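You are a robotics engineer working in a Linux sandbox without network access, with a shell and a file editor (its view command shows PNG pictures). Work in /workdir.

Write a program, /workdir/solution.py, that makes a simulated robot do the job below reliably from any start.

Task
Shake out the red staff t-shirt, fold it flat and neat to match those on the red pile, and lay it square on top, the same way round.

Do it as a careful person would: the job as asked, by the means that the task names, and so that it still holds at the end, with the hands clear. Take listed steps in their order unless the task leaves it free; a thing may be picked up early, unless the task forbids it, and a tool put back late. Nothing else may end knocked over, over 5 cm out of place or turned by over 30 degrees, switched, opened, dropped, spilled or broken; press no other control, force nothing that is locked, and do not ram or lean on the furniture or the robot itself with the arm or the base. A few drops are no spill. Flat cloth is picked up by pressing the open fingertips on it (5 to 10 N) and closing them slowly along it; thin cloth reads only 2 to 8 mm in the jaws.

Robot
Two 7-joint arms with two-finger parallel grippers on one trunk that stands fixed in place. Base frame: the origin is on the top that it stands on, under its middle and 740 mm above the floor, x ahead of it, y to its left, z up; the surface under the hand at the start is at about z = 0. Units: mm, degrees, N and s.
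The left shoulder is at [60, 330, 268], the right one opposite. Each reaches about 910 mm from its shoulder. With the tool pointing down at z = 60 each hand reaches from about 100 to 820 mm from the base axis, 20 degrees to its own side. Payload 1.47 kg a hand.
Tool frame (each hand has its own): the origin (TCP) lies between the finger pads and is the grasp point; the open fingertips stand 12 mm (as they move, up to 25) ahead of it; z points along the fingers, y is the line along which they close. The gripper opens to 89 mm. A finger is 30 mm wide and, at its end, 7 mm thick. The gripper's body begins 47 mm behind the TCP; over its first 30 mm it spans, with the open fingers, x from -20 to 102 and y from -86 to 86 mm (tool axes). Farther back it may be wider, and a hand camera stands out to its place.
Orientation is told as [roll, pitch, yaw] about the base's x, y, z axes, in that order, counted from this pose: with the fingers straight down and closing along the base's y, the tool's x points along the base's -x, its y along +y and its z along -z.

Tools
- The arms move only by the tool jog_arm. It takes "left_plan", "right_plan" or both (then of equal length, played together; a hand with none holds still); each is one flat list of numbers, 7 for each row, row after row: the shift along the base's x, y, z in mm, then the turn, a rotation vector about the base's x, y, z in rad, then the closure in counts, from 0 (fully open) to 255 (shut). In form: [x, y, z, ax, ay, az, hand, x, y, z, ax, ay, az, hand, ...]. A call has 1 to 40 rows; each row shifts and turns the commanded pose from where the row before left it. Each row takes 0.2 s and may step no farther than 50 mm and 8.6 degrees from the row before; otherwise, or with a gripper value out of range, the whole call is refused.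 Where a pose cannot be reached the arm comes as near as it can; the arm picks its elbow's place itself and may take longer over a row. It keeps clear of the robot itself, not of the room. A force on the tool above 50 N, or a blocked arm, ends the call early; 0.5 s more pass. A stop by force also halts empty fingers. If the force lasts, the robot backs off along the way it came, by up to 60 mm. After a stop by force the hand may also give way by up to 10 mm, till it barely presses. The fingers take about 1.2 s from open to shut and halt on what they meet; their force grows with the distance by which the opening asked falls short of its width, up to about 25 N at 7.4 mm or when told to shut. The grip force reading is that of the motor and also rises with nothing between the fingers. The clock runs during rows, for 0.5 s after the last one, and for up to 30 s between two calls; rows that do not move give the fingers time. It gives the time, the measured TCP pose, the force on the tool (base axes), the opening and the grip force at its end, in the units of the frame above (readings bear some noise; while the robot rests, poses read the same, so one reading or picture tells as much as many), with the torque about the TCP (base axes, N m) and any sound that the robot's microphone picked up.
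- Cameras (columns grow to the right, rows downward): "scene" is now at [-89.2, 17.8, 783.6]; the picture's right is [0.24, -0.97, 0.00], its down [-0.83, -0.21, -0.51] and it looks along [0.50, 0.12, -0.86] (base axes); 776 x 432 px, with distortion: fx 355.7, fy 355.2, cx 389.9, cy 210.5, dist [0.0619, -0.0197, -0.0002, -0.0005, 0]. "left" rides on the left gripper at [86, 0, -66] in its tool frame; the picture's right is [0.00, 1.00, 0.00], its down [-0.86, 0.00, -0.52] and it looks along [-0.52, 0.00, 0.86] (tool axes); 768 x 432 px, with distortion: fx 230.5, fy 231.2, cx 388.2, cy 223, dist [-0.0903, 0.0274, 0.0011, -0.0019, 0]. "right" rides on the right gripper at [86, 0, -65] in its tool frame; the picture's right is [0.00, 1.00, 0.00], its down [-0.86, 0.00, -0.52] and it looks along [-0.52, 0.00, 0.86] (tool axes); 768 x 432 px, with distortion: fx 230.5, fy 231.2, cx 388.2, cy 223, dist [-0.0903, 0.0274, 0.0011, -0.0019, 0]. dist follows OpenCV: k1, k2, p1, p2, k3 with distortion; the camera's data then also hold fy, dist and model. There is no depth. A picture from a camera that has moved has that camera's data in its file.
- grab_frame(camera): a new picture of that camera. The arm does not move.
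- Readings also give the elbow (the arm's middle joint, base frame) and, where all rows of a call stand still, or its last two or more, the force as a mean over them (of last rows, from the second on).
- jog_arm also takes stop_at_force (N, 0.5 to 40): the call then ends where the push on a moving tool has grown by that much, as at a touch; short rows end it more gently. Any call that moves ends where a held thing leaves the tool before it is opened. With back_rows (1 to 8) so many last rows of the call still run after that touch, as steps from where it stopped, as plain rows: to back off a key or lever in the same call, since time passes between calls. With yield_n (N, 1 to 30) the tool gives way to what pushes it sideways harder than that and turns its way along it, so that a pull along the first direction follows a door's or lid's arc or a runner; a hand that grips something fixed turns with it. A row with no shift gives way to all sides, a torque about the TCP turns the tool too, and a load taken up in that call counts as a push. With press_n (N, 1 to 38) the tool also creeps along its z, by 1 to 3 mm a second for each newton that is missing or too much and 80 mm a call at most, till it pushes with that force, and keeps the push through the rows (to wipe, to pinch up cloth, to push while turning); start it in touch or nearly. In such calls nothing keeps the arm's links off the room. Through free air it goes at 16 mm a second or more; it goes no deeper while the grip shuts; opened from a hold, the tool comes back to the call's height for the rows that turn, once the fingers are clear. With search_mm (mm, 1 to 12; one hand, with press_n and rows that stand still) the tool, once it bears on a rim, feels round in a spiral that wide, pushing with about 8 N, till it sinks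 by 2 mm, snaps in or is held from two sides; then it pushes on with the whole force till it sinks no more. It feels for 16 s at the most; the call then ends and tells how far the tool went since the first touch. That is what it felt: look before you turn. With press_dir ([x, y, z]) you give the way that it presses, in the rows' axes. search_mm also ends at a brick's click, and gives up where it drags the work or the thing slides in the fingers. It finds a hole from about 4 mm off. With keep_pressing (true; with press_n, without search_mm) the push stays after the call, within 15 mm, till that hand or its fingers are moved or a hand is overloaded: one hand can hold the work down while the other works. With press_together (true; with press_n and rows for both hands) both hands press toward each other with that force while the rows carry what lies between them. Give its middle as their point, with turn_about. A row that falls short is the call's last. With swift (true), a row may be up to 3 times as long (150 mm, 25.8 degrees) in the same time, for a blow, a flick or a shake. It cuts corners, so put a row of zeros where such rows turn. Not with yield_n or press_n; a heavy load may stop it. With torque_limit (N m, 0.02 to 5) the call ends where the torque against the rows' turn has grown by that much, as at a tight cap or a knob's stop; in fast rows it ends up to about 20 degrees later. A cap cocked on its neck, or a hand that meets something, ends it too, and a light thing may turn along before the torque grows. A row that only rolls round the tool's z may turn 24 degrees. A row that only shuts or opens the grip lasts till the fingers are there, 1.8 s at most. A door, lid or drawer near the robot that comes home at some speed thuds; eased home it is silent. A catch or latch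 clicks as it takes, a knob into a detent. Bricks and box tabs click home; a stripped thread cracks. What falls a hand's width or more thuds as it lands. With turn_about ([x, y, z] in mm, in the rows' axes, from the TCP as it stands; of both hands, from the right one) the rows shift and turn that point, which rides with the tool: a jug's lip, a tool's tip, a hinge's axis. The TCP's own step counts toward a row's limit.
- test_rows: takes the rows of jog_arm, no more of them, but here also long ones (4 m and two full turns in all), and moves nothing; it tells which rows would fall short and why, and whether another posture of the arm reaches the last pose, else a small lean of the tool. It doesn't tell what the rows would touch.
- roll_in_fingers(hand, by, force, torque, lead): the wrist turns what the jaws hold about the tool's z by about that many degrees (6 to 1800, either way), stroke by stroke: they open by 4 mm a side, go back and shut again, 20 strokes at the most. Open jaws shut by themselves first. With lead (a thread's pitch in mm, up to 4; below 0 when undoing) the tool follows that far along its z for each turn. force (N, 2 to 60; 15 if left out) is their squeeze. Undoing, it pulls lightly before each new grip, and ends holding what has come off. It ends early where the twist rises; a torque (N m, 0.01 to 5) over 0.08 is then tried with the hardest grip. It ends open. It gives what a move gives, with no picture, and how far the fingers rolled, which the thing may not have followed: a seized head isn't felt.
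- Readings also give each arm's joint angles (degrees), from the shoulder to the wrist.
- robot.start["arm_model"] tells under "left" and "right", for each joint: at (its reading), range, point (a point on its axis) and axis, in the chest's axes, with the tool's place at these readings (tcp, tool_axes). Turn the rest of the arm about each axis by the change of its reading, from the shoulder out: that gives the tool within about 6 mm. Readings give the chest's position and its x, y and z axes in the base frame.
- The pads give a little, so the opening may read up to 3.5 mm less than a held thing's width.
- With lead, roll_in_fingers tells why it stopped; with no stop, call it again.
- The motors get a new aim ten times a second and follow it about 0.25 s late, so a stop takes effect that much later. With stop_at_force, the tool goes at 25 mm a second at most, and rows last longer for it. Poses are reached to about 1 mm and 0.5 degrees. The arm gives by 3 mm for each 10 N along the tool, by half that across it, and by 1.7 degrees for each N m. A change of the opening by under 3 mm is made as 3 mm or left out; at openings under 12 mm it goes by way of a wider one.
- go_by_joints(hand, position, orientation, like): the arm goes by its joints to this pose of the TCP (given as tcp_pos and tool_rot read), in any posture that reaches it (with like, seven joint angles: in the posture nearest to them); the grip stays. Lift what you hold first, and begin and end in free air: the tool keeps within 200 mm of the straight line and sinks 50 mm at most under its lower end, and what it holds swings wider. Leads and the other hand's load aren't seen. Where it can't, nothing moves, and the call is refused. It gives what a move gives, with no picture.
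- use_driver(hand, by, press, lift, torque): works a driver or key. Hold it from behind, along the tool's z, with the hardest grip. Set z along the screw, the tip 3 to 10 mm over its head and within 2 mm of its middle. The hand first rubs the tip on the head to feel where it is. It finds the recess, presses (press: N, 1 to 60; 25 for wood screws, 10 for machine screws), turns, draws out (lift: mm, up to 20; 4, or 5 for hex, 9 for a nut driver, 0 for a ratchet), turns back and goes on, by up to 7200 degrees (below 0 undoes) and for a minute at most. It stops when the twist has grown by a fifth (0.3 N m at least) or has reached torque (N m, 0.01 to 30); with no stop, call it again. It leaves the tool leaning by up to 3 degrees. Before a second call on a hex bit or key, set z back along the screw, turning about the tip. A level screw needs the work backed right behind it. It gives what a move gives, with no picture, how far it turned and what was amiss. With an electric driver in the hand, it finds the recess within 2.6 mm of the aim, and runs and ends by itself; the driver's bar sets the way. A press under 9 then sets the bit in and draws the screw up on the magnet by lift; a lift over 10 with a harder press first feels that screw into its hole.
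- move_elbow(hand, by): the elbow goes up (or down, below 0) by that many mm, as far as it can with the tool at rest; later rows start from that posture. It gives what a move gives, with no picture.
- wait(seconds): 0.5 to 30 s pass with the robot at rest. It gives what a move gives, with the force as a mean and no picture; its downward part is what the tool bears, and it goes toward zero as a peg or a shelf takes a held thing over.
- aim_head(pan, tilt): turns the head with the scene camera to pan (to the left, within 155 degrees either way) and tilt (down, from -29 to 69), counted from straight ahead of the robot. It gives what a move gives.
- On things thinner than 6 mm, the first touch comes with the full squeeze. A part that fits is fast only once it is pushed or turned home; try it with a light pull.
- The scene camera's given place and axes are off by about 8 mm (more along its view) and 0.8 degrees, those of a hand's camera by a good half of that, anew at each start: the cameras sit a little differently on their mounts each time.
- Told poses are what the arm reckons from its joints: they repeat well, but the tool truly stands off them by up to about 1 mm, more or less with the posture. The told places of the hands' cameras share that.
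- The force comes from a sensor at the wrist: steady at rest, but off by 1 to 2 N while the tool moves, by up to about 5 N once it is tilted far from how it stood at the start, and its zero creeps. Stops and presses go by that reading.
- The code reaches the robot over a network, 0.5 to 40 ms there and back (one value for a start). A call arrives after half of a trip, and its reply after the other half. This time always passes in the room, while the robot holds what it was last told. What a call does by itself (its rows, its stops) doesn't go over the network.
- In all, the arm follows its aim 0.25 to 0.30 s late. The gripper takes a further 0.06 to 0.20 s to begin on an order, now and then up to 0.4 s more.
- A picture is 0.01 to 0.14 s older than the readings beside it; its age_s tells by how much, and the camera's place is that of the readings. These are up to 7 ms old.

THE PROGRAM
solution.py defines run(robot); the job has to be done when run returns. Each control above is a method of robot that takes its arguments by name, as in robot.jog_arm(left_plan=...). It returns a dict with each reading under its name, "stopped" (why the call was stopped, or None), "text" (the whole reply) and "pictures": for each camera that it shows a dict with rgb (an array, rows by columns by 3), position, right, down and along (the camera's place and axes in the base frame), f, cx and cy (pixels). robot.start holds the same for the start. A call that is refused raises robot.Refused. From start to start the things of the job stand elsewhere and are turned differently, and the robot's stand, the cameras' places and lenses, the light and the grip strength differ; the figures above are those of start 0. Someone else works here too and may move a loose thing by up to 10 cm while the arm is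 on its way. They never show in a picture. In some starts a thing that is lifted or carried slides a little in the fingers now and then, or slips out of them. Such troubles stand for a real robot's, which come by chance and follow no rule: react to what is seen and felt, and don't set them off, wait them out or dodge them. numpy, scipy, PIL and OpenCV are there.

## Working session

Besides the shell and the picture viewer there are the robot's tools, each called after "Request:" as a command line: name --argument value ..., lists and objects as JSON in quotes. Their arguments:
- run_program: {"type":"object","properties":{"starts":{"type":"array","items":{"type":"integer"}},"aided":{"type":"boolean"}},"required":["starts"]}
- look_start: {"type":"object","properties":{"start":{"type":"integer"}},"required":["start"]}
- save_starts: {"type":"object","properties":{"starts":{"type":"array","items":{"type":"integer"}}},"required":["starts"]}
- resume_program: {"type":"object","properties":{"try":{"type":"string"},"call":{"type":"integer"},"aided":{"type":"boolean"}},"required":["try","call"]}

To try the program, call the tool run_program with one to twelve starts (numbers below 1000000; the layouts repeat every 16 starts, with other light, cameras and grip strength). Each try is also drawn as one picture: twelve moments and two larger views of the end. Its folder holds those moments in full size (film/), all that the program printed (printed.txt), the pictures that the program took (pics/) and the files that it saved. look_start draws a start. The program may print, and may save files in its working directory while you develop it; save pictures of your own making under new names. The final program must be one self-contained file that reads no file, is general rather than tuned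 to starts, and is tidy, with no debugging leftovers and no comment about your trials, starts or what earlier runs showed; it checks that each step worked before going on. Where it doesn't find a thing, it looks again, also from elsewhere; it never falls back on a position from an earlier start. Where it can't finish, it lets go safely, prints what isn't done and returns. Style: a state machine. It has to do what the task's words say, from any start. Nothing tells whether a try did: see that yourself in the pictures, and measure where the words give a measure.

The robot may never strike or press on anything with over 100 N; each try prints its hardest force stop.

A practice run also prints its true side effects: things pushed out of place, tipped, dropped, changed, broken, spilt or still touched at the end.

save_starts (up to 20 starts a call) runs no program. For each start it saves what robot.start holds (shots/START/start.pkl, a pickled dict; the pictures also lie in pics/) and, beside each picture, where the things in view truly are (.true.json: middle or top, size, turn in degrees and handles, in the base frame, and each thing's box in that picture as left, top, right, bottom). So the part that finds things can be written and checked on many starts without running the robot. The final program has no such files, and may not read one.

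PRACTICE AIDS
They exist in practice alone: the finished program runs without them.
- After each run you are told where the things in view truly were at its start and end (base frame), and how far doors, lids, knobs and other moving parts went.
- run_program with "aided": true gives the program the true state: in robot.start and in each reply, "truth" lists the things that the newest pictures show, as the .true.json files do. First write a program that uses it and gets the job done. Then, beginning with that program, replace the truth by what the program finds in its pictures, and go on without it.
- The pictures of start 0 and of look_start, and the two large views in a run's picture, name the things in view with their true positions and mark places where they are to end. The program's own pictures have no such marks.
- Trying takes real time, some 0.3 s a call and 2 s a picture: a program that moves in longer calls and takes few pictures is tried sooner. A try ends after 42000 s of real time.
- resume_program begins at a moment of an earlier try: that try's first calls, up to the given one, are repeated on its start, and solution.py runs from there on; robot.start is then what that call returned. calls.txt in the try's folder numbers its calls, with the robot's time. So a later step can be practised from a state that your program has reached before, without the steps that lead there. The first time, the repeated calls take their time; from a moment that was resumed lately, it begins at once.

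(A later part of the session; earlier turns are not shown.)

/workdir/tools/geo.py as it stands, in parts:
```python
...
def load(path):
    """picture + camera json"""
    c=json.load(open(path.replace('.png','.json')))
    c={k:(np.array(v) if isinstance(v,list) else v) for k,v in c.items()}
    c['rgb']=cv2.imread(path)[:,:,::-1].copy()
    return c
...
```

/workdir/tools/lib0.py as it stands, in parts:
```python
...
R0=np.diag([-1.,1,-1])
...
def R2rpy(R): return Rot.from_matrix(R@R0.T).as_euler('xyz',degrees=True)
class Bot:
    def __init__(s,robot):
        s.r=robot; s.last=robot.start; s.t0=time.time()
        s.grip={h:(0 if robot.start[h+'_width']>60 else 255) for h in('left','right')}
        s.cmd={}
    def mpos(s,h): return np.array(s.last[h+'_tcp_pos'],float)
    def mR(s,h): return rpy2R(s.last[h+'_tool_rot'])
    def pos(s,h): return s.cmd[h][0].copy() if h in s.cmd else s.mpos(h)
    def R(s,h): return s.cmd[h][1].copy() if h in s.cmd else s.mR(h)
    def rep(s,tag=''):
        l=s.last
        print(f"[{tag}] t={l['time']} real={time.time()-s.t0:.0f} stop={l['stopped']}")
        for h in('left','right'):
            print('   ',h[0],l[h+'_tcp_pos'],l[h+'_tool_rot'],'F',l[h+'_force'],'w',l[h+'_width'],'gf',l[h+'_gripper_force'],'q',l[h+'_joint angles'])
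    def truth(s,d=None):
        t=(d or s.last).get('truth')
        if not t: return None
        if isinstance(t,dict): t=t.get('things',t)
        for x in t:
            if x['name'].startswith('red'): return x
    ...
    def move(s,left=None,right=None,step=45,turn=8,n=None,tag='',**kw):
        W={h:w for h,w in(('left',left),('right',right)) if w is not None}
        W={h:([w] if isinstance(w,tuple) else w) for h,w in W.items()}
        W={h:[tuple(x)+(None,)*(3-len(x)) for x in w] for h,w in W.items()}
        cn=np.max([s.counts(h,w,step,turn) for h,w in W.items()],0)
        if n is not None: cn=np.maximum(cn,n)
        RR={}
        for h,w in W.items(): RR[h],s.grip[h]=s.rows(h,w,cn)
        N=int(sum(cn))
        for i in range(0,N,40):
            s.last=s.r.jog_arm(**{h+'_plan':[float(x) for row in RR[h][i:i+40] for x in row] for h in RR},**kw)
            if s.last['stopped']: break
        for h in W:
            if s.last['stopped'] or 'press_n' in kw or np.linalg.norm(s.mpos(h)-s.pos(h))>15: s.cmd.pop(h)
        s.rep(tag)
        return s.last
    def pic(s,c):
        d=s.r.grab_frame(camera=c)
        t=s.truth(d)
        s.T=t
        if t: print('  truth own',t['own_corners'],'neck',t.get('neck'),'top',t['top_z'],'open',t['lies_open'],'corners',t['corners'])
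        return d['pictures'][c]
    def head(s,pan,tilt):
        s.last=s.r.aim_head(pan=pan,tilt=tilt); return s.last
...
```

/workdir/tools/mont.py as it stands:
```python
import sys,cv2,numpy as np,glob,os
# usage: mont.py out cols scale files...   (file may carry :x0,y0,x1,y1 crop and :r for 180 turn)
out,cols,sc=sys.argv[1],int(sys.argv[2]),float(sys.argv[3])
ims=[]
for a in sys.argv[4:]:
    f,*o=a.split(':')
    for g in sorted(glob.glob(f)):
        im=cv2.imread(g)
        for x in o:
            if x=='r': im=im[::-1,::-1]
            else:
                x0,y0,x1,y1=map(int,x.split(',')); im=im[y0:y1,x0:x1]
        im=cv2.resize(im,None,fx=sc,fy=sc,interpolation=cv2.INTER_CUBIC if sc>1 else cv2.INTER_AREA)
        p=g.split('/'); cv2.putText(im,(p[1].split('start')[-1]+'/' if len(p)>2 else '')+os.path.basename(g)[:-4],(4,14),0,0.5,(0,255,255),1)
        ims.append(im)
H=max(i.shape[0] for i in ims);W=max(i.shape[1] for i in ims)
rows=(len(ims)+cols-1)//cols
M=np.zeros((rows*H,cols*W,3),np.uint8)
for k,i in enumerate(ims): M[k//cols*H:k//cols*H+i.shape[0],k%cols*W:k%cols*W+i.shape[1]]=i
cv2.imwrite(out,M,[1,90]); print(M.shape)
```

View /workdir/viz/a.jpg

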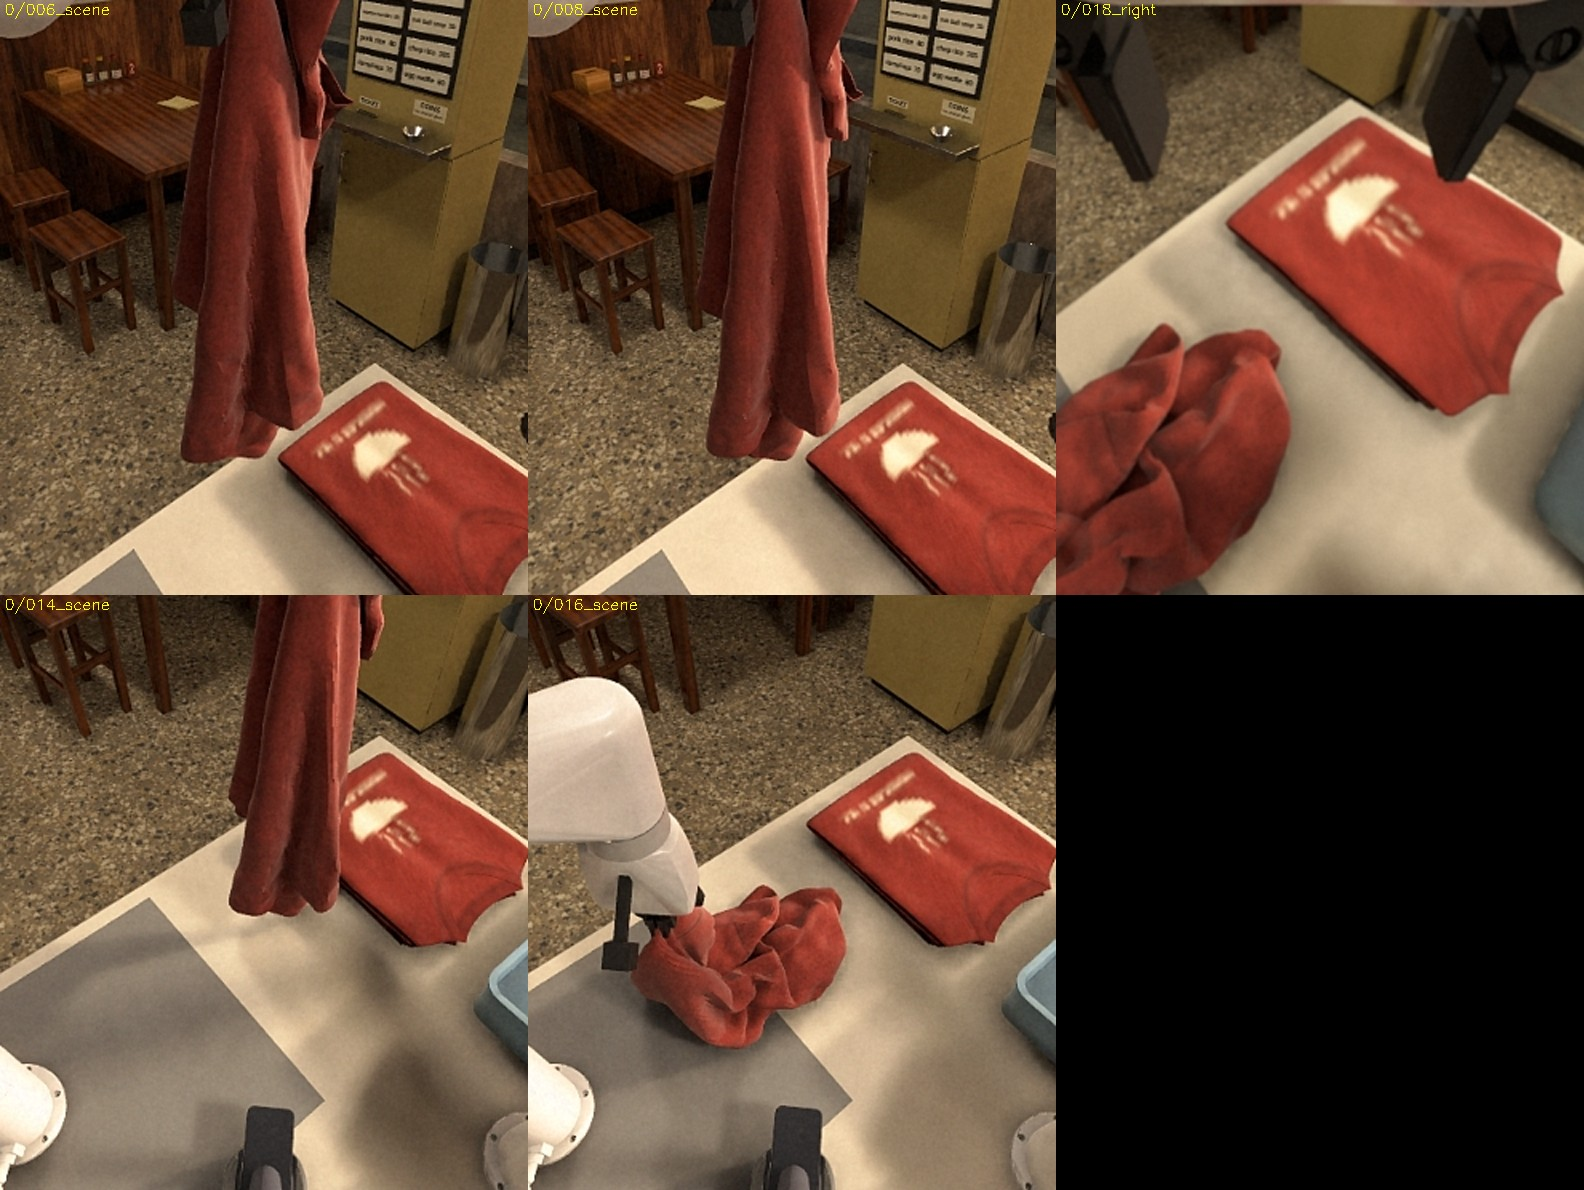

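View /workdir/viz/b.jpg

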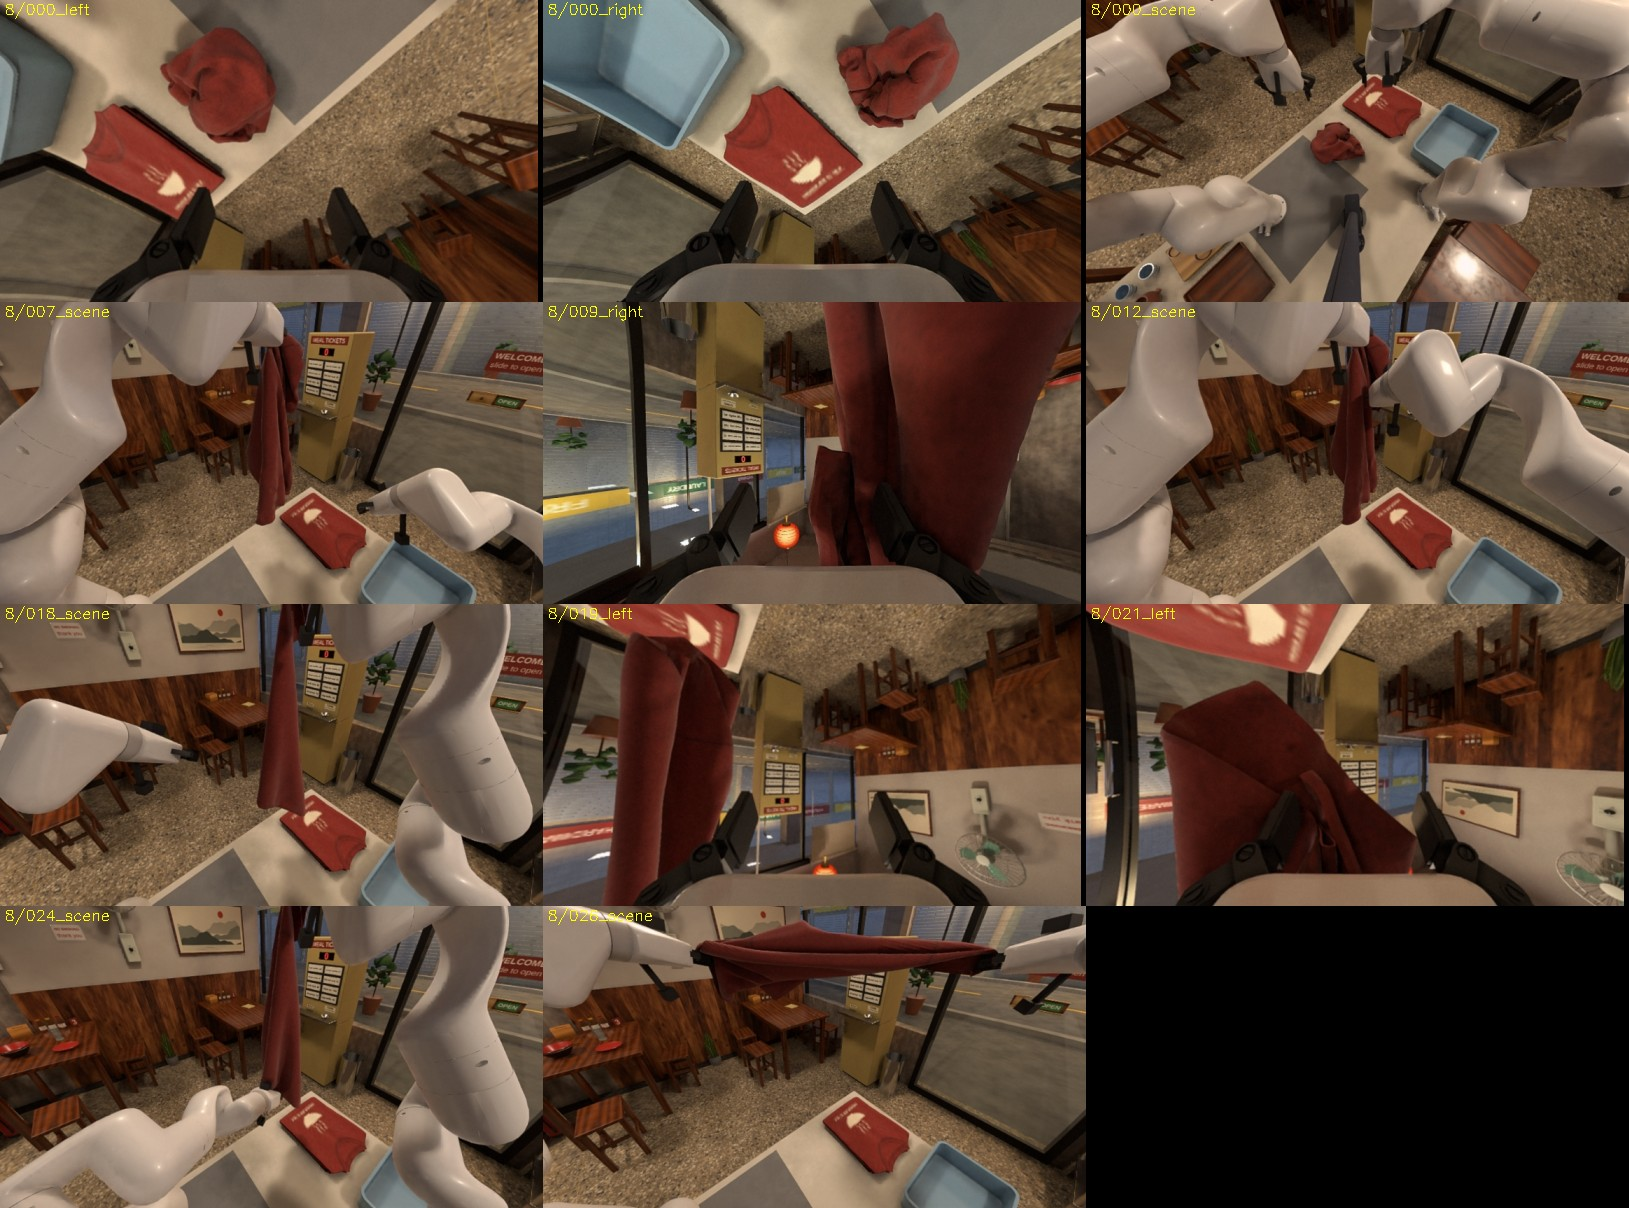

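```bash
cd /workdir
python3 - <<'EOF'
s=open('tools/lib0.py').read()
s=s.replace("class Bot:","_log=None\ndef log(*a):\n    global _log\n    if _log is None: _log=open('log.txt','a',buffering=1)\n    print(*a,file=_log)\nclass Bot:")
s=s.replace("""        print(f"[{tag}]""","""        log(f"[{tag}]""").replace("print('   ',h[0],","log('   ',h[0],").replace("if t: print('  truth own'","if t: log('  truth own'")
s=s.replace("""        for h in W:
            if s.last['stopped']""","""        for h in W:
            e=np.linalg.norm(s.mpos(h)-s.pos(h)); a=np.degrees(Rot.from_matrix(s.mR(h)@s.R(h).T).magnitude())
            if (e>15 or a>4) and not kw: print('SHORT',tag,h,round(e),round(a),str(s.last['stopped'])[:90]); log('SHORT',s.last['text'].splitlines()[-1])
            if s.last['stopped']""")
s=s.replace("        return d['pictures'][c]","        log('  pic',c)\n        return d['pictures'][c]")
open('tools/lib0.py','w').write(s)
EOF
cat > solution.py <<'EOF'
import sys,os
sys.path.insert(0,'/workdir/tools')
from lib0 import *
DRY=True
def V(*a): return np.array(a,float)
def dirv(a): return V(np.cos(np.radians(a)),np.sin(np.radians(a)),0)
def pitch(t,yaw,az=0): return (Rot.from_rotvec(-np.radians(t)*dirv(az+90))*Rot.from_euler('z',yaw,degrees=True)).as_matrix()@R0
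def pinch(b,pts,opening=70):
    """pts: hand -> (xy, yaw)"""
    z=200 if DRY else 22
    b.move(**{h:[(V(*p[:2],z+70),pitch(0,y),opening),(V(*p[:2],z+2),None,None)] for h,(p,y) in pts.items()},tag='pinch down')
    for h in pts: b.pic(h)
    if not DRY:
        b.move(**{h:[(None,None,None),(None,None,255)] for h in pts},n=[4,1],press_n=6,tag='pinch')
def run(robot):
    b=Bot(robot); t=b.truth(); c=np.array(t['centre']); n=np.array(t['neck'])
    g=(c+n)/2
    b.move(right=[([g[0],g[1],220],[0,0,0]),([g[0],g[1],200 if DRY else 125],None)],left=[([300,350,350],),(None,)],tag='down')
    if not DRY: b.move(right=(None,None,255),tag='close')
    b.move(right=[([300,50,450],),([260,50,720],pitch(45,0))],tag='lift')
    b.pic('scene'); oc=np.array(b.T['own_corners']); i=int(np.argmin(oc[:2,2])); 
    L=630 if DRY else 720-oc[i][2]
    b.move(right=[([240,70,L],pitch(30,0)),([450,-180,L-210],pitch(10,0))],tag='drag')
    b.pic('scene'); A=V(290,20,0) if DRY else np.array(b.T['own_corners'][i])
    d=b.pos('right')-A; d[2]=0; d/=np.linalg.norm(d)
    pinch(b,{'left':(A+d*22,-30)})
    W=L-30
    b.move(left=[([300,100,250],None),([260,W*.44,480],pitch(0,0))],right=[([400,-250,480],None),([260,-W*.56,520],pitch(0,0))],tag='stretch')
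    b.head(0,48); b.pic('scene')
    B=V(260,0,80) if DRY else np.array(b.T['own_corners'][1-i])
    z=480-B[2]
    b.move(left=[([230,W*.44,z],),([510,W*.44,z-230],)],right=[([230,-W*.56,z+40],),([510,-W*.56,z-190],)],tag='lay')
    b.pic('scene')
    b.move(right=[([520,-270,200 if DRY else 130],None,None),(None,None,60),([480,-270,260],None,0)],tag='drop')
    b.pic('scene')
    B=V(270,0,0) if DRY else np.array(b.T['own_corners'][1-i])
    pinch(b,{'right':(B+[22,0,0],0)})
    b.move(left=[([400,230,350],pitch(10,40)),([330,220,760],pitch(55,70))],right=[([330,-130,350],pitch(10,-40)),([330,-220,760],pitch(55,-70))],tag='spread')
    b.head(0,32); b.pic('scene')
    pl,pr=b.pos('left'),b.pos('right'); dz=V(0,0,-110)
    b.move(left=[(pl+dz,),(None,),(pl,),(None,)]*2,right=[(pr+dz,),(None,),(pr,),(None,)]*2,step=150,swift=True,tag='shake')
    b.pic('scene')
EOF
```

```text
(no output)
```

Request:
run_program --starts '[0,1,3]' --aided true

```text
start 0: the program ran to its end; ended at 30 s after 21 calls; force stops 0; side effects: none; picture: runs/006_start0/film.png
truly, at the start (base frame, mm): red staff t-shirt middle [350.0, 86.0, 46.0], its own corners (two of the hem, then the upper outer ends) [[355.0, -21.0, 2.0], [357.0, 16.0, 1.0], [428.0, 18.0, 30.0], [416.0, 12.0, 4.0]], the middle of its top edge [344.0, 148.0, 80.0], 12% lying open; folded staff t-shirt middle [538.0, -194.0, 29.0], turned 136.0 degrees; folded staff t-shirt middle [537.0, -201.0, 9.0], turned 134.0 degrees
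truly, at the end (base frame, mm): red staff t-shirt middle [350.0, 86.0, 46.0], its own corners (two of the hem, then the upper outer ends) [[355.0, -21.0, 2.0], [357.0, 16.0, 1.0], [428.0, 18.0, 30.0], [416.0, 12.0, 4.0]], the middle of its top edge [344.0, 148.0, 80.0], 12% lying open
SHORT lift right 68 11 None

start 1: the program ran to its end; ended at 31 s after 21 calls; force stops 0; side effects: none; picture: runs/006_start1/film.png
truly, at the start (base frame, mm): red staff t-shirt middle [433.0, 37.0, 46.0], its own corners (two of the hem, then the upper outer ends) [[473.0, -62.0, 2.0], [463.0, -27.0, 1.0], [530.0, -2.0, 30.0], [519.0, -12.0, 4.0]], the middle of its top edge [406.0, 94.0, 79.0], 12% lying open; folded staff t-shirt middle [574.0, -229.0, 29.0], turned 136.0 degrees; folded staff t-shirt middle [573.0, -236.0, 9.0], turned 134.0 degrees; laundry basket middle [322.0, -499.0, 45.0], turned 135.0 degrees
truly, at the end (base frame, mm): red staff t-shirt middle [433.0, 37.0, 46.0], its own corners (two of the hem, then the upper outer ends) [[473.0, -62.0, 2.0], [463.0, -27.0, 1.0], [530.0, -2.0, 30.0], [519.0, -12.0, 4.0]], the middle of its top edge [406.0, 94.0, 79.0], 12% lying open
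SHORT lift right 68 11 None

start 3: the program ran to its end; ended at 24 s after 21 calls; force stops 0; side effects: none; picture: runs/006_start3/film.png
truly, at the start (base frame, mm): red staff t-shirt middle [275.0, 6.0, 46.0], its own corners (two of the hem, then the upper outer ends) [[284.0, -100.0, 2.0], [285.0, -64.0, 1.0], [356.0, -60.0, 30.0], [343.0, -67.0, 4.0]], the middle of its top edge [268.0, 68.0, 80.0], 12% lying open; folded staff t-shirt middle [467.0, -265.0, 29.0], turned 136.0 degrees; folded staff t-shirt middle [467.0, -272.0, 9.0], turned 134.0 degrees; laundry basket middle [216.0, -534.0, 45.0], turned 135.0 degrees
truly, at the end (base frame, mm): red staff t-shirt middle [275.0, 6.0, 46.0], its own corners (two of the hem, then the upper outer ends) [[284.0, -100.0, 2.0], [285.0, -64.0, 1.0], [356.0, -60.0, 30.0], [343.0, -67.0, 4.0]], the middle of its top edge [268.0, 68.0, 80.0], 12% lying open; folded staff t-shirt middle [467.0, -265.0, 29.0], turned 136.0 degrees; folded staff t-shirt middle [467.0, -272.0, 9.0], turned 134.0 degrees
SHORT down left 50 0 None
SHORT down right 117 0 None
SHORT lift right 472 45 None
SHORT drag right 246 10 None
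SHORT pinch down left 86 4 None
SHORT pinch down right 96 2 None
SHORT spread left 585 82 None
SHORT spread right 517 88 None
```

```bash
cd /workdir; grep -v "truth\|pic " runs/006_start0/log.txt | cut -c1-160 | sed 's/F \[[^]]*\] w [^ ]* gf [^ ]*//' | head -40; echo; grep -v "truth\|pic " runs/006_start3/log.txt | cut -c1-260 | sed 's/F \[[^]]*\] w [^ ]* gf [^ ]*//' | head -24; python3 -c "
import pickle
for i in range(16):
    d=pickle.load(open(f'shots/{i}/start.pkl','rb')); print(i,d['left_joint angles'],d['right_joint angles'])"
```

```text
[down] t=2.1 real=2 stop=None
    l [299.0, 350.6, 350.0] [0.0, 0.0, 0.0]  q [55.9, -60.6, -30.3, 132.2, -26.8, 103.2, -146.6]
    r [346.8, 117.2, 199.5] [-0.1, 0.0, -0.1]  q [64.0, 13.2, -7.3, 105.4, 1.8, 61.6, -123.8]
SHORT head pan, tilt: [14.1, 59.2]
[lift] t=5.2 real=5 stop=None
    l [299.2, 350.1, 350.1] [0.0, 0.1, 0.0]  q [55.9, -60.5, -30.2, 132.1, -26.7, 103.2, -146.6]
    r [270.2, 49.5, 652.7] [0.1, -33.9, 0.0]  q [82.5, 20.0, 3.0, 21.7, -44.4, 125.5, -125.6]
[drag] t=8.0 real=9 stop=None
    l [299.2, 350.1, 350.1] [0.0, 0.0, 0.0]  q [55.9, -60.6, -30.2, 132.2, -26.7, 103.2, -146.6]
    r [449.9, -180.5, 420.1] [0.3, -9.9, 0.1]  q [73.9, -23.8, -38.0, 104.9, -20.2, 86.1, -142.8]
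[pinch down] t=10.5 real=12 stop=None
    l [303.6, 2.8, 202.6] [0.0, 0.4, -29.8]  q [82.8, -11.2, -28.3, 131.8, -6.0, 58.6, -151.7]
    r [449.8, -180.4, 420.2] [0.2, -10.1, 0.0]  q [73.8, -23.9, -37.8, 105.0, -20.3, 86.0, -142.6]
[stretch] t=13.0 real=15 stop=None
    l [259.8, 264.8, 479.8] [-0.1, 0.0, -0.1]  q [63.6, -46.1, -18.1, 107.5, -14.4, 116.3, -135.8]
    r [259.4, -337.1, 519.7] [0.1, -0.3, 0.0]  q [63.4, -47.0, -21.4, 96.8, -19.5, 126.3, -143.4]
[lay] t=17.1 real=20 stop=None
    l [509.6, 264.7, 169.9] [0.0, 0.2, 0.0]  q [104.8, -14.6, -93.3, 125.1, -17.8, 55.6, -158.3]
    r [508.8, -336.2, 209.2] [0.1, 0.0, 0.1]  q [92.8, -39.0, -79.7, 120.5, -40.4, 72.7, -149.9]
[drop] t=19.6 real=23 stop=None
    l [510.1, 264.3, 170.2] [0.0, 0.1, -0.1]  q [104.9, -14.6, -93.3, 125.0, -17.8, 55.5, -158.2]
    r [479.4, -270.9, 259.0] [-0.1, -0.1, -0.2]  q [91.4, -37.0, -67.7, 120.4, -34.9, 78.0, -143.0]
[pinch down] t=22.2 real=26 stop=None
    l [510.1, 264.2, 170.1] [0.1, 0.1, -0.1]  q [104.9, -14.6, -93.3, 125.1, -17.8, 55.5, -158.2]
    r [291.2, -0.3, 201.4] [0.0, 0.3, -0.3]  q [107.9, -17.2, -49.9, 132.7, -14.9, 59.6, -112.7]
[spread] t=25.9 real=30 stop=None
    l [330.5, 220.1, 760.0] [-53.0, -16.3, 78.0]  q [45.4, -30.6, 4.2, 73.6, -36.5, 94.1, -77.9]
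    r [329.8, -220.7, 760.6] [53.0, -16.0, -78.2]  q [67.6, -29.9, -1.3, 71.8, -50.4, 101.9, -71.3]
[shake] t=29.6 real=35 stop=None
    l [330.4, 220.5, 760.0] [-53.1, -16.3, 78.0]  q [45.7, -30.8, 4.0, 73.7, -36.7, 94.1, -77.8]
    r [329.6, -220.1, 759.5] [53.0, -16.1, -78.1]  q [66.4, -30.2, -1.0, 72.4, -49.7, 101.3, -71.5]

SHORT head pan, tilt: [-5.5, 63.5]
SHORT head pan, tilt: [-5.5, 63.5]
[down] t=2.7 real=3 stop=None
    l [315.2, 302.7, 356.0] [-0.1, 0.0, 0.1]  q [42.2, -47.5, -21.2, 131.0, -15.4, 94.3, -153.6]
    r [309.1, -65.8, 242.5] [0.0, 0.0, -0.1]  q [-47.4, -75.3, 58.1, 129.4, 57.6, 103.5, 175.1]
SHORT head pan, tilt: [-5.5, 63.5]
[lift] t=3.5 real=3 stop=None
    l [315.5, 302.0, 356.2] [0.0, 0.0, 0.0]  q [42.2, -47.4, -21.1, 130.9, -15.4, 94.3, -153.6]
    r [308.5, -55.3, 262.4] [0.0, -0.1, -0.1]  q [-49.9, -76.4, 56.1, 125.4, 58.0, 107.7, 175.4]
SHORT head pan, tilt: [-5.5, 63.5]
[drag] t=4.3 real=5 stop=None
    l [315.5, 302.0, 356.1] [0.0, 0.0, 0.0]  q [42.2, -47.4, -21.1, 130.9, -15.4, 94.3, -153.6]
    r [308.5, -55.5, 262.2] [0.1, 0.0, -0.1]  q [-50.0, -76.4, 56.1, 125.4, 58.0, 107.7, 175.4]
SHORT head pan, tilt: [-5.5, 63.5]
[pinch down] t=6.6 real=8 stop=None
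    l [297.0, 36.0, 279.8] [-0.9, -1.0, -26.6]  q [60.9, -20.7, -8.7, 129.1, -2.8, 70.2, -152.9]
    r [311.0, -63.3, 258.9] [1.2, 0.9, -1.6]  q [-50.5, -75.8, 56.0, 126.7, 58.3, 107.7, 175.4]
[stretch] t=10.0 real=12 stop=None
    l [260.2, 260.2, 478.7] [0.8, 0.9, -0.2]  q [46.6, -41.7, -11.7, 107.5, -8.6, 114.5, -145.8]
    r [256.7, -328.6, 522.9] [-1.1, -0.9, 1.7]  q [-61.4, -46.8, 20.3, 96.9, 18.0, 125.3, 142.2]
[lay] t=14.2 real=17 stop=None
    l [510.4, 260.6, 168.7] [1.0, 1.1, -0.2]  q [51.6, 3.0, -42.9, 124.4, 1.5, 54.6, -172.4]
    r [507.4, -328.4, 212.1] [-1.1, -0.6, 1.6]  q [-90.4, -36.3, 78.6, 121.7, 37.2, 70.0, 150.1]
[drop] t=16.7 real=20 stop=None
0 [67.4, -39.0, -27.8, 124.6, -17.0, 91.0, -135.2] [57.3, -21.3, -19.0, 116.6, -6.8, 83.6, -139.7]
1 [51.1, -18.3, -13.5, 120.2, -4.3, 77.6, -140.8] [60.4, -37.6, -24.1, 127.1, -14.4, 88.1, -138.5]
2 [49.7, -17.5, -12.0, 118.9, -3.6, 78.3, -141.0] [89.5, -40.1, -51.3, 121.4, -30.2, 86.9, -132.3]
3 [51.1, -17.7, -13.2, 109.3, -4.0, 87.9, -141.3] [-89.7, -63.5, 52.1, 124.3, 46.2, 101.7, 132.1]
4 [39.2, -32.4, -9.4, 120.6, -5.0, 91.4, -148.8] [53.9, -20.0, -16.4, 122.6, -5.7, 76.7, -140.3]
5 [51.4, -35.1, -18.1, 127.0, -10.3, 86.7, -143.0] [56.8, -21.8, -18.8, 118.7, -6.9, 82.1, -139.8]
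6 [68.2, -25.1, -27.4, 116.4, -11.3, 86.2, -136.3] [54.2, -20.8, -17.0, 123.6, -6.1, 76.3, -140.3]
7 [72.8, -23.8, -42.0, 119.6, -16.0, 78.9, -143.6] [56.0, -22.9, -18.7, 121.6, -7.3, 80.3, -140.1]
8 [38.4, -27.8, -7.1, 127.2, -3.5, 80.4, -147.4] [55.5, -20.5, -17.3, 115.9, -6.1, 83.8, -140.1]
9 [43.9, -13.7, -5.5, 109.2, -1.3, 84.4, -141.3] [63.7, -33.1, -38.3, 130.6, -20.3, 77.3, -145.1]
10 [50.6, -18.4, -12.9, 112.8, -4.0, 85.2, -141.4] [64.2, -31.7, -37.9, 128.4, -19.2, 78.3, -145.2]
11 [69.5, -34.4, -40.5, 125.5, -21.7, 82.5, -142.7] [65.8, -21.9, -37.1, 121.2, -13.3, 76.9, -146.2]
12 [72.5, -24.8, -43.4, 125.2, -17.4, 74.1, -143.2] [61.3, -28.4, -23.2, 120.1, -10.8, 86.4, -138.7]
13 [41.9, -17.1, 5.1, 108.5, 1.4, 88.4, -133.3] [60.7, -34.8, -23.0, 120.4, -12.9, 92.1, -139.2]
14 [56.9, -36.7, -21.9, 127.9, -13.1, 87.2, -140.5] [54.2, -18.9, -15.9, 116.2, -5.2, 82.2, -140.2]
15 [45.7, -27.2, -23.6, 125.7, -10.7, 79.8, -153.6] [56.3, -19.0, -17.4, 110.3, -5.7, 88.0, -140.1]
```

```bash
cd /workdir; python3 - <<'EOF'
s=open('solution.py').read()
s=s.replace("DRY=True","DRY=False")
s=s.replace("    g=(c+n)/2\n","""    g=(c+n)/2
    if b.last['right_joint angles'][0]<0:
        b.last=robot.go_by_joints(hand='right',position=[370,-250,350],orientation=[0,0,0],like=[60,-30,-22,120,-12,88,-140]); b.rep('gbj')
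""")
s=s.replace("([260,50,720],pitch(45,0))","([280,30,720],pitch(55,0,45))").replace("([240,70,L],pitch(30,0))","([240,70,L],pitch(40,0,45))").replace("([450,-180,L-210],pitch(10,0))","([450,-180,L-210],pitch(10,0,45))")
s=s.replace("    b.pic('scene'); oc=","    b.head(0,48); b.pic('scene'); oc=").replace("b.head(0,48); b.pic('scene')\n    B=","b.pic('scene')\n    B=")
open('solution.py','w').write(s)
EOF
```

```text
(no output)
```

Request:
run_program --starts '[0,1,2,3,6,10]' --aided true

```text
start 0: the program ran to its end; ended at 43 s after 24 calls; force stops 0; side effects: staff shirt is still touched; picture: runs/007_start0/film.png
truly, at the start (base frame, mm): red staff t-shirt middle [350.0, 86.0, 46.0], its own corners (two of the hem, then the upper outer ends) [[355.0, -21.0, 2.0], [357.0, 16.0, 1.0], [428.0, 18.0, 30.0], [416.0, 12.0, 4.0]], the middle of its top edge [344.0, 148.0, 80.0], 12% lying open; folded staff t-shirt middle [538.0, -194.0, 29.0], turned 136.0 degrees; folded staff t-shirt middle [537.0, -201.0, 9.0], turned 134.0 degrees
truly, at the end (base frame, mm): red staff t-shirt middle [366.0, -113.0, 564.0], its own corners (two of the hem, then the upper outer ends) [[336.0, -187.0, 738.0], [339.0, 193.0, 739.0], [358.0, -207.0, 713.0], [395.0, -237.0, 252.0]], the middle of its top edge [346.0, -240.0, 377.0], 10% lying open

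start 1: the program ran to its end; ended at 49 s after 24 calls; force stops 0; side effects: staff shirt is still touched; picture: runs/007_start1/film.png
truly, at the start (base frame, mm): red staff t-shirt middle [433.0, 37.0, 46.0], its own corners (two of the hem, then the upper outer ends) [[473.0, -62.0, 2.0], [463.0, -27.0, 1.0], [530.0, -2.0, 30.0], [519.0, -12.0, 4.0]], the middle of its top edge [406.0, 94.0, 79.0], 12% lying open; folded staff t-shirt middle [574.0, -229.0, 29.0], turned 136.0 degrees; folded staff t-shirt middle [573.0, -236.0, 9.0], turned 134.0 degrees; laundry basket middle [322.0, -499.0, 45.0], turned 135.0 degrees
truly, at the end (base frame, mm): red staff t-shirt middle [364.0, -86.0, 583.0], its own corners (two of the hem, then the upper outer ends) [[323.0, -185.0, 745.0], [318.0, 169.0, 698.0], [354.0, -208.0, 738.0], [377.0, -213.0, 272.0]], the middle of its top edge [343.0, -211.0, 397.0], 11% lying open
SHORT spread left 15 2 None
SHORT spread right 15 3 None

start 2: the program ran to its end; ended at 50 s after 24 calls; force stops 0; side effects: staff shirt is still touched; picture: runs/007_start2/film.png
truly, at the start (base frame, mm): red staff t-shirt middle [337.0, 5.0, 46.0], its own corners (two of the hem, then the upper outer ends) [[350.0, -101.0, 2.0], [349.0, -64.0, 1.0], [420.0, -58.0, 30.0], [408.0, -65.0, 4.0]], the middle of its top edge [327.0, 66.0, 80.0], 12% lying open; folded staff t-shirt middle [538.0, -265.0, 29.0], turned 136.0 degrees; folded staff t-shirt middle [537.0, -272.0, 9.0], turned 134.0 degrees
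truly, at the end (base frame, mm): red staff t-shirt middle [361.0, -16.0, 457.0], its own corners (two of the hem, then the upper outer ends) [[337.0, -192.0, 741.0], [329.0, 196.0, 743.0], [398.0, 192.0, 258.0], [355.0, -218.0, 239.0]], the middle of its top edge [386.0, -29.0, 167.0], 10% lying open

start 3: the program ran to its end; ended at 51 s after 25 calls; force stops 0; side effects: staff shirt is still touched; picture: runs/007_start3/film.png
truly, at the start (base frame, mm): red staff t-shirt middle [275.0, 6.0, 46.0], its own corners (two of the hem, then the upper outer ends) [[284.0, -100.0, 2.0], [285.0, -64.0, 1.0], [356.0, -60.0, 30.0], [343.0, -67.0, 4.0]], the middle of its top edge [268.0, 68.0, 80.0], 12% lying open; folded staff t-shirt middle [467.0, -265.0, 29.0], turned 136.0 degrees; folded staff t-shirt middle [467.0, -272.0, 9.0], turned 134.0 degrees; laundry basket middle [216.0, -534.0, 45.0], turned 135.0 degrees
truly, at the end (base frame, mm): red staff t-shirt middle [366.0, -93.0, 573.0], its own corners (two of the hem, then the upper outer ends) [[325.0, -184.0, 737.0], [342.0, 185.0, 733.0], [364.0, -201.0, 730.0], [368.0, -212.0, 260.0]], the middle of its top edge [346.0, -223.0, 388.0], 10% lying open

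start 6: the program ran to its end; ended at 46 s after 24 calls; force stops 0; side effects: staff shirt is still touched; picture: runs/007_start6/film.png
truly, at the start (base frame, mm): red staff t-shirt middle [303.0, 53.0, 47.0], its own corners (two of the hem, then the upper outer ends) [[366.0, -34.0, 2.0], [347.0, -2.0, 1.0], [406.0, 39.0, 30.0], [399.0, 26.0, 4.0]], the middle of its top edge [264.0, 101.0, 81.0], 12% lying open; folded staff t-shirt middle [538.0, -194.0, 29.0], turned 136.0 degrees; folded staff t-shirt middle [537.0, -201.0, 9.0], turned 134.0 degrees
truly, at the end (base frame, mm): red staff t-shirt middle [362.0, 60.0, 509.0], its own corners (two of the hem, then the upper outer ends) [[333.0, -194.0, 743.0], [337.0, 133.0, 680.0], [353.0, 289.0, 365.0], [396.0, -109.0, 273.0]], the middle of its top edge [371.0, 120.0, 243.0], 12% lying open

start 10: the program ran to its end; ended at 44 s after 24 calls; force stops 0; side effects: staff shirt is still touched; picture: runs/007_start10/film.png
truly, at the start (base frame, mm): red staff t-shirt middle [352.0, 38.0, 46.0], its own corners (two of the hem, then the upper outer ends) [[388.0, -63.0, 2.0], [379.0, -27.0, 1.0], [447.0, -5.0, 30.0], [436.0, -14.0, 4.0]], the middle of its top edge [328.0, 96.0, 79.0], 12% lying open; folded staff t-shirt middle [503.0, -229.0, 29.0], turned 136.0 degrees; folded staff t-shirt middle [502.0, -236.0, 9.0], turned 134.0 degrees; laundry basket middle [251.0, -499.0, 45.0], turned 135.0 degrees
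truly, at the end (base frame, mm): red staff t-shirt middle [362.0, 1.0, 451.0], its own corners (two of the hem, then the upper outer ends) [[341.0, -201.0, 742.0], [335.0, 197.0, 743.0], [348.0, 248.0, 243.0], [360.0, -222.0, 232.0]], the middle of its top edge [364.0, -14.0, 158.0], 9% lying open
```

```bash
cd /workdir; for s in 0 2; do grep -v "pic " runs/007_start$s/log.txt | sed 's/ q \[.*//; s/ corners .*//; s/\.[0-9]\([],]\)/\1/g' | cut -c1-150 | grep -v "w 88.8" ; echo; done; for s in 0 1 2 3 6 10; do tail -5 runs/007_start$s/log.txt | head -1; done; ls runs/007_start0/pics/*.png | xargs -n1 basename | tr '\n' ' '
python3 - <<'EOF'
import glob,subprocess
fs=[]
for s in (0,1,2,3,6,10):
    g=sorted(glob.glob(f'runs/007_start{s}/pics/*_scene.png'))[1:]
    fs+=[f+':190,0,590,432' for f in (g[1],g[2],g[3],g[4],g[6])]
subprocess.run(['python3','tools/mont.py','viz/a.jpg','5','0.75']+fs)
EOF
```

```text
[down] t=2.5 real=13 stop=None
[close] t=5.5 real=88 stop=None
    r [346, 116, 124] [0, 0, -0] F [0, 0, 0] w 3.9 gf 25.2
[lift] t=9.0 real=170 stop=None
    r [280, 29, 719] [45, -35, -15] F [2, -0, -1] w 3.9 gf 24.7
  truth own [[339, 15, 215], [312, 42, 101], [318, 75, 239], [343, 6, 523]] neck [350, 39, 560] top 724.0 open 0.09
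[drag] t=13.1 real=255 stop=None
    r [449, -181, 409] [7, -7, -0] F [0, -0, -0] w 3.9 gf 24.8
  truth own [[405, -114, 5], [244, 36, 2], [360, -62, 1], [473, -197, 190]] neck [465, -178, 225] top 406.0 open 0.16
[pinch down] t=16.1 real=311 stop=None
    l [258, 20, 24] [0, 0, -30] F [-0, -0, -0] w 64.4 gf 0.1
    r [449, -180, 409] [7, -7, -0] F [0, -0, -1] w 3.9 gf 24.9
  truth own [[405, -114, 5], [244, 37, 2], [360, -62, 1], [474, -194, 190]] neck [465, -172, 224] top 406.0 open 0.16
[pinch] t=19.8 real=382 stop=None
    l [258, 18, 27] [-0, -0, -30] F [0, -0, 4] w 5.3 gf 25.0
    r [449, -180, 409] [7, -7, -0] F [0, -0, -1] w 3.9 gf 25.0
[stretch] t=22.9 real=440 stop=None
    l [259, 259, 477] [0, 0, -0] F [-0, -2, -1] w 5.3 gf 24.5
    r [259, -330, 519] [0, -0, -0] F [0, 2, -1] w 3.9 gf 24.7
  truth own [[242, -12, 134], [245, 260, 458], [295, -76, 115], [264, -360, 298]] neck [263, -338, 331] top 518.0 open 0.14
[lay] t=26.1 real=500 stop=None
    l [509, 259, 114] [0, 0, -0] F [-1, -2, 0] w 5.3 gf 24.4
    r [509, -330, 156] [0, 0, -0] F [-0, 2, -0] w 3.9 gf 25.3
  truth own [[252, 14, 11], [496, 260, 95], [281, -42, 1], [431, -412, 20]] neck [414, -337, 34] top 154.0 open 0.41
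[drop] t=28.8 real=559 stop=None
    l [509, 260, 113] [0, 0, 0] F [-0, -0, -0] w 5.3 gf 25.0
  truth own [[250, 14, 10], [496, 261, 95], [281, -39, 1], [445, -419, 10]] neck [415, -332, 38] top 116.0 open 0.46
[pinch down] t=31.6 real=613 stop=None
    l [509, 260, 113] [0, 0, 0] F [-0, -0, -0] w 5.3 gf 24.5
    r [271, 13, 24] [-0, -0, -0] F [-0, -0, 5] w 65.2 gf 1.6
  truth own [[251, 13, 11], [496, 261, 95], [283, -37, 1], [445, -419, 10]] neck [415, -332, 38] top 116.0 open 0.46
[pinch] t=34.7 real=682 stop=None
    l [509, 260, 113] [0, 0, 0] F [-0, 0, -0] w 5.3 gf 25.2
    r [272, 13, 30] [0, -0, -0] F [-0, -0, 5] w 6.4 gf 19.0
[spread] t=38.8 real=773 stop=None
    l [326, 209, 754] [-53, -16, 75] F [-0, -19, 0] w 5.3 gf 24.8
    r [326, -208, 755] [52, -16, -75] F [1, 20, -0] w 5.9 gf 18.6
  truth own [[335, -187, 738], [338, 193, 738], [358, -207, 713], [394, -244, 253]] neck [354, -244, 377] top 771.0 open 0.1
[shake] t=42.5 real=852 stop=None
    l [326, 208, 754] [-53, -15, 76] F [-0, -17, 0] w 5.3 gf 24.5
    r [326, -208, 755] [52, -16, -76] F [1, 18, -0] w 5.9 gf 18.1
  truth own [[336, -187, 738], [339, 193, 739], [358, -207, 713], [395, -237, 252]] neck [346, -241, 377] top 771.0 open 0.1

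[down] t=2.6 real=14 stop=None
    l [300, 350, 349] [0, 0, -0] F [-0, -0, -0] w 88.7 gf 0.1
    r [332, 35, 125] [-0, 0, -0] F [0, 0, 0] w 88.7 gf 0.2
[close] t=8.2 real=140 stop=None
    l [300, 350, 349] [0, 0, -0] F [-0, -0, -0] w 88.7 gf 0.1
    r [332, 35, 125] [-0, 0, -0] F [-0, 0, 0] w 4.8 gf 6.1
[lift] t=12.5 real=233 stop=None
    l [300, 350, 349] [0, 0, -0] F [-0, -0, -0] w 88.7 gf 0.0
    r [279, 29, 720] [45, -35, -15] F [-0, -0, -1] w 4.8 gf 5.8
  truth own [[347, 29, 212], [291, 27, 102], [313, 74, 237], [325, -6, 519]] neck [344, 44, 556] top 724.0 open 0.08
[drag] t=17.6 real=315 stop=None
    l [300, 350, 349] [0, 0, -0] F [-0, -0, -0] w 88.7 gf 0.1
    r [448, -180, 408] [7, -7, -0] F [-0, 0, -1] w 4.8 gf 5.7
  truth own [[395, -121, 2], [258, 64, 8], [363, -46, 1], [470, -215, 188]] neck [458, -175, 223] top 402.0 open 0.18
[pinch down] t=20.4 real=356 stop=None
    l [271, 47, 23] [0, 0, -29] F [-0, 0, 1] w 64.4 gf 0.2
    r [448, -180, 408] [7, -7, -0] F [-0, 0, -1] w 4.8 gf 5.5
  truth own [[395, -121, 2], [258, 62, 11], [363, -46, 1], [469, -216, 188]] neck [458, -176, 223] top 402.0 open 0.18
[pinch] t=23.2 real=407 stop=None
    l [272, 43, 28] [-0, -0, -29] F [-1, -3, 6] w 3.6 gf 26.6
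    r [448, -180, 408] [7, -7, -0] F [-0, 0, -1] w 4.8 gf 5.2
[stretch] t=26.3 real=459 stop=None
    l [258, 262, 476] [0, 0, -0] F [-0, -2, -0] w 3.6 gf 26.5
    r [258, -329, 520] [0, 0, -0] F [0, 2, -1] w 4.8 gf 6.2
  truth own [[207, -20, 124], [236, 264, 466], [275, -72, 110], [270, -376, 299]] neck [257, -345, 333] top 516.0 open 0.18
[lay] t=29.4 real=513 stop=None
    l [508, 262, 122] [0, 0, -0] F [-0, -2, -0] w 3.6 gf 27.1
    r [509, -328, 165] [0, 0, -0] F [-0, 1, -0] w 4.8 gf 6.1
  truth own [[220, -3, 6], [486, 264, 112], [286, -55, 1], [393, -367, 40]] neck [411, -338, 46] top 161.0 open 0.42
[drop] t=33.2 real=584 stop=None
    l [508, 262, 122] [0, 0, -0] F [-0, -0, -0] w 3.2 gf 27.1
    r [479, -270, 260] [0, 0, 0] F [0, 0, 0] w 88.7 gf 0.1
  truth own [[220, -3, 6], [486, 264, 112], [287, -51, 1], [397, -369, 42]] neck [409, -330, 48] top 126.0 open 0.45
[pinch down] t=35.9 real=635 stop=None
    l [508, 262, 122] [0, 0, -0] F [-0, -0, -0] w 3.2 gf 26.7
    r [241, -3, 24] [0, 0, 0] F [-0, -0, 1] w 63.9 gf 0.5
  truth own [[221, -2, 6], [486, 264, 112], [287, -51, 1], [397, -369, 42]] neck [409, -330, 48] top 126.0 open 0.45
[pinch] t=42.3 real=761 stop=None
    l [508, 262, 122] [0, 0, -0] F [-0, -0, -0] w 3.2 gf 26.7
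    r [242, -3, 28] [0, -0, 0] F [0, -2, 5] w 4.8 gf 4.2
[spread] t=46.5 real=840 stop=None
    l [326, 216, 755] [-52, -15, 76] F [0, -11, 0] w 3.2 gf 27.3
    r [326, -214, 756] [53, -16, -76] F [0, 10, -1] w 2.7 gf 26.7
  truth own [[337, -192, 741], [329, 195, 743], [396, 187, 259], [353, -220, 240]] neck [389, -31, 167] top 765.0 open 0.1
[shake] t=50.2 real=907 stop=None
    l [326, 217, 756] [-52, -16, 77] F [0, -11, 0] w 3.2 gf 27.2
    r [326, -214, 757] [53, -16, -77] F [0, 10, -1] w 2.7 gf 26.6
  truth own [[337, -192, 741], [329, 196, 743], [398, 192, 258], [355, -218, 239]] neck [386, -29, 167] top 765.0 open 0.1

[shake] t=42.5 real=852 stop=None
[shake] t=48.6 real=1061 stop=None
[shake] t=50.2 real=907 stop=None
[shake] t=50.8 real=892 stop=None
[shake] t=45.8 real=915 stop=None
[shake] t=43.5 real=844 stop=None
000_left.png 000_right.png 000_scene.png 006_scene.png 008_scene.png 010_left.png 014_scene.png 016_scene.png 018_scene.png 020_right.png 026_scene.png 028_scene.png (1944, 1500, 3)
```

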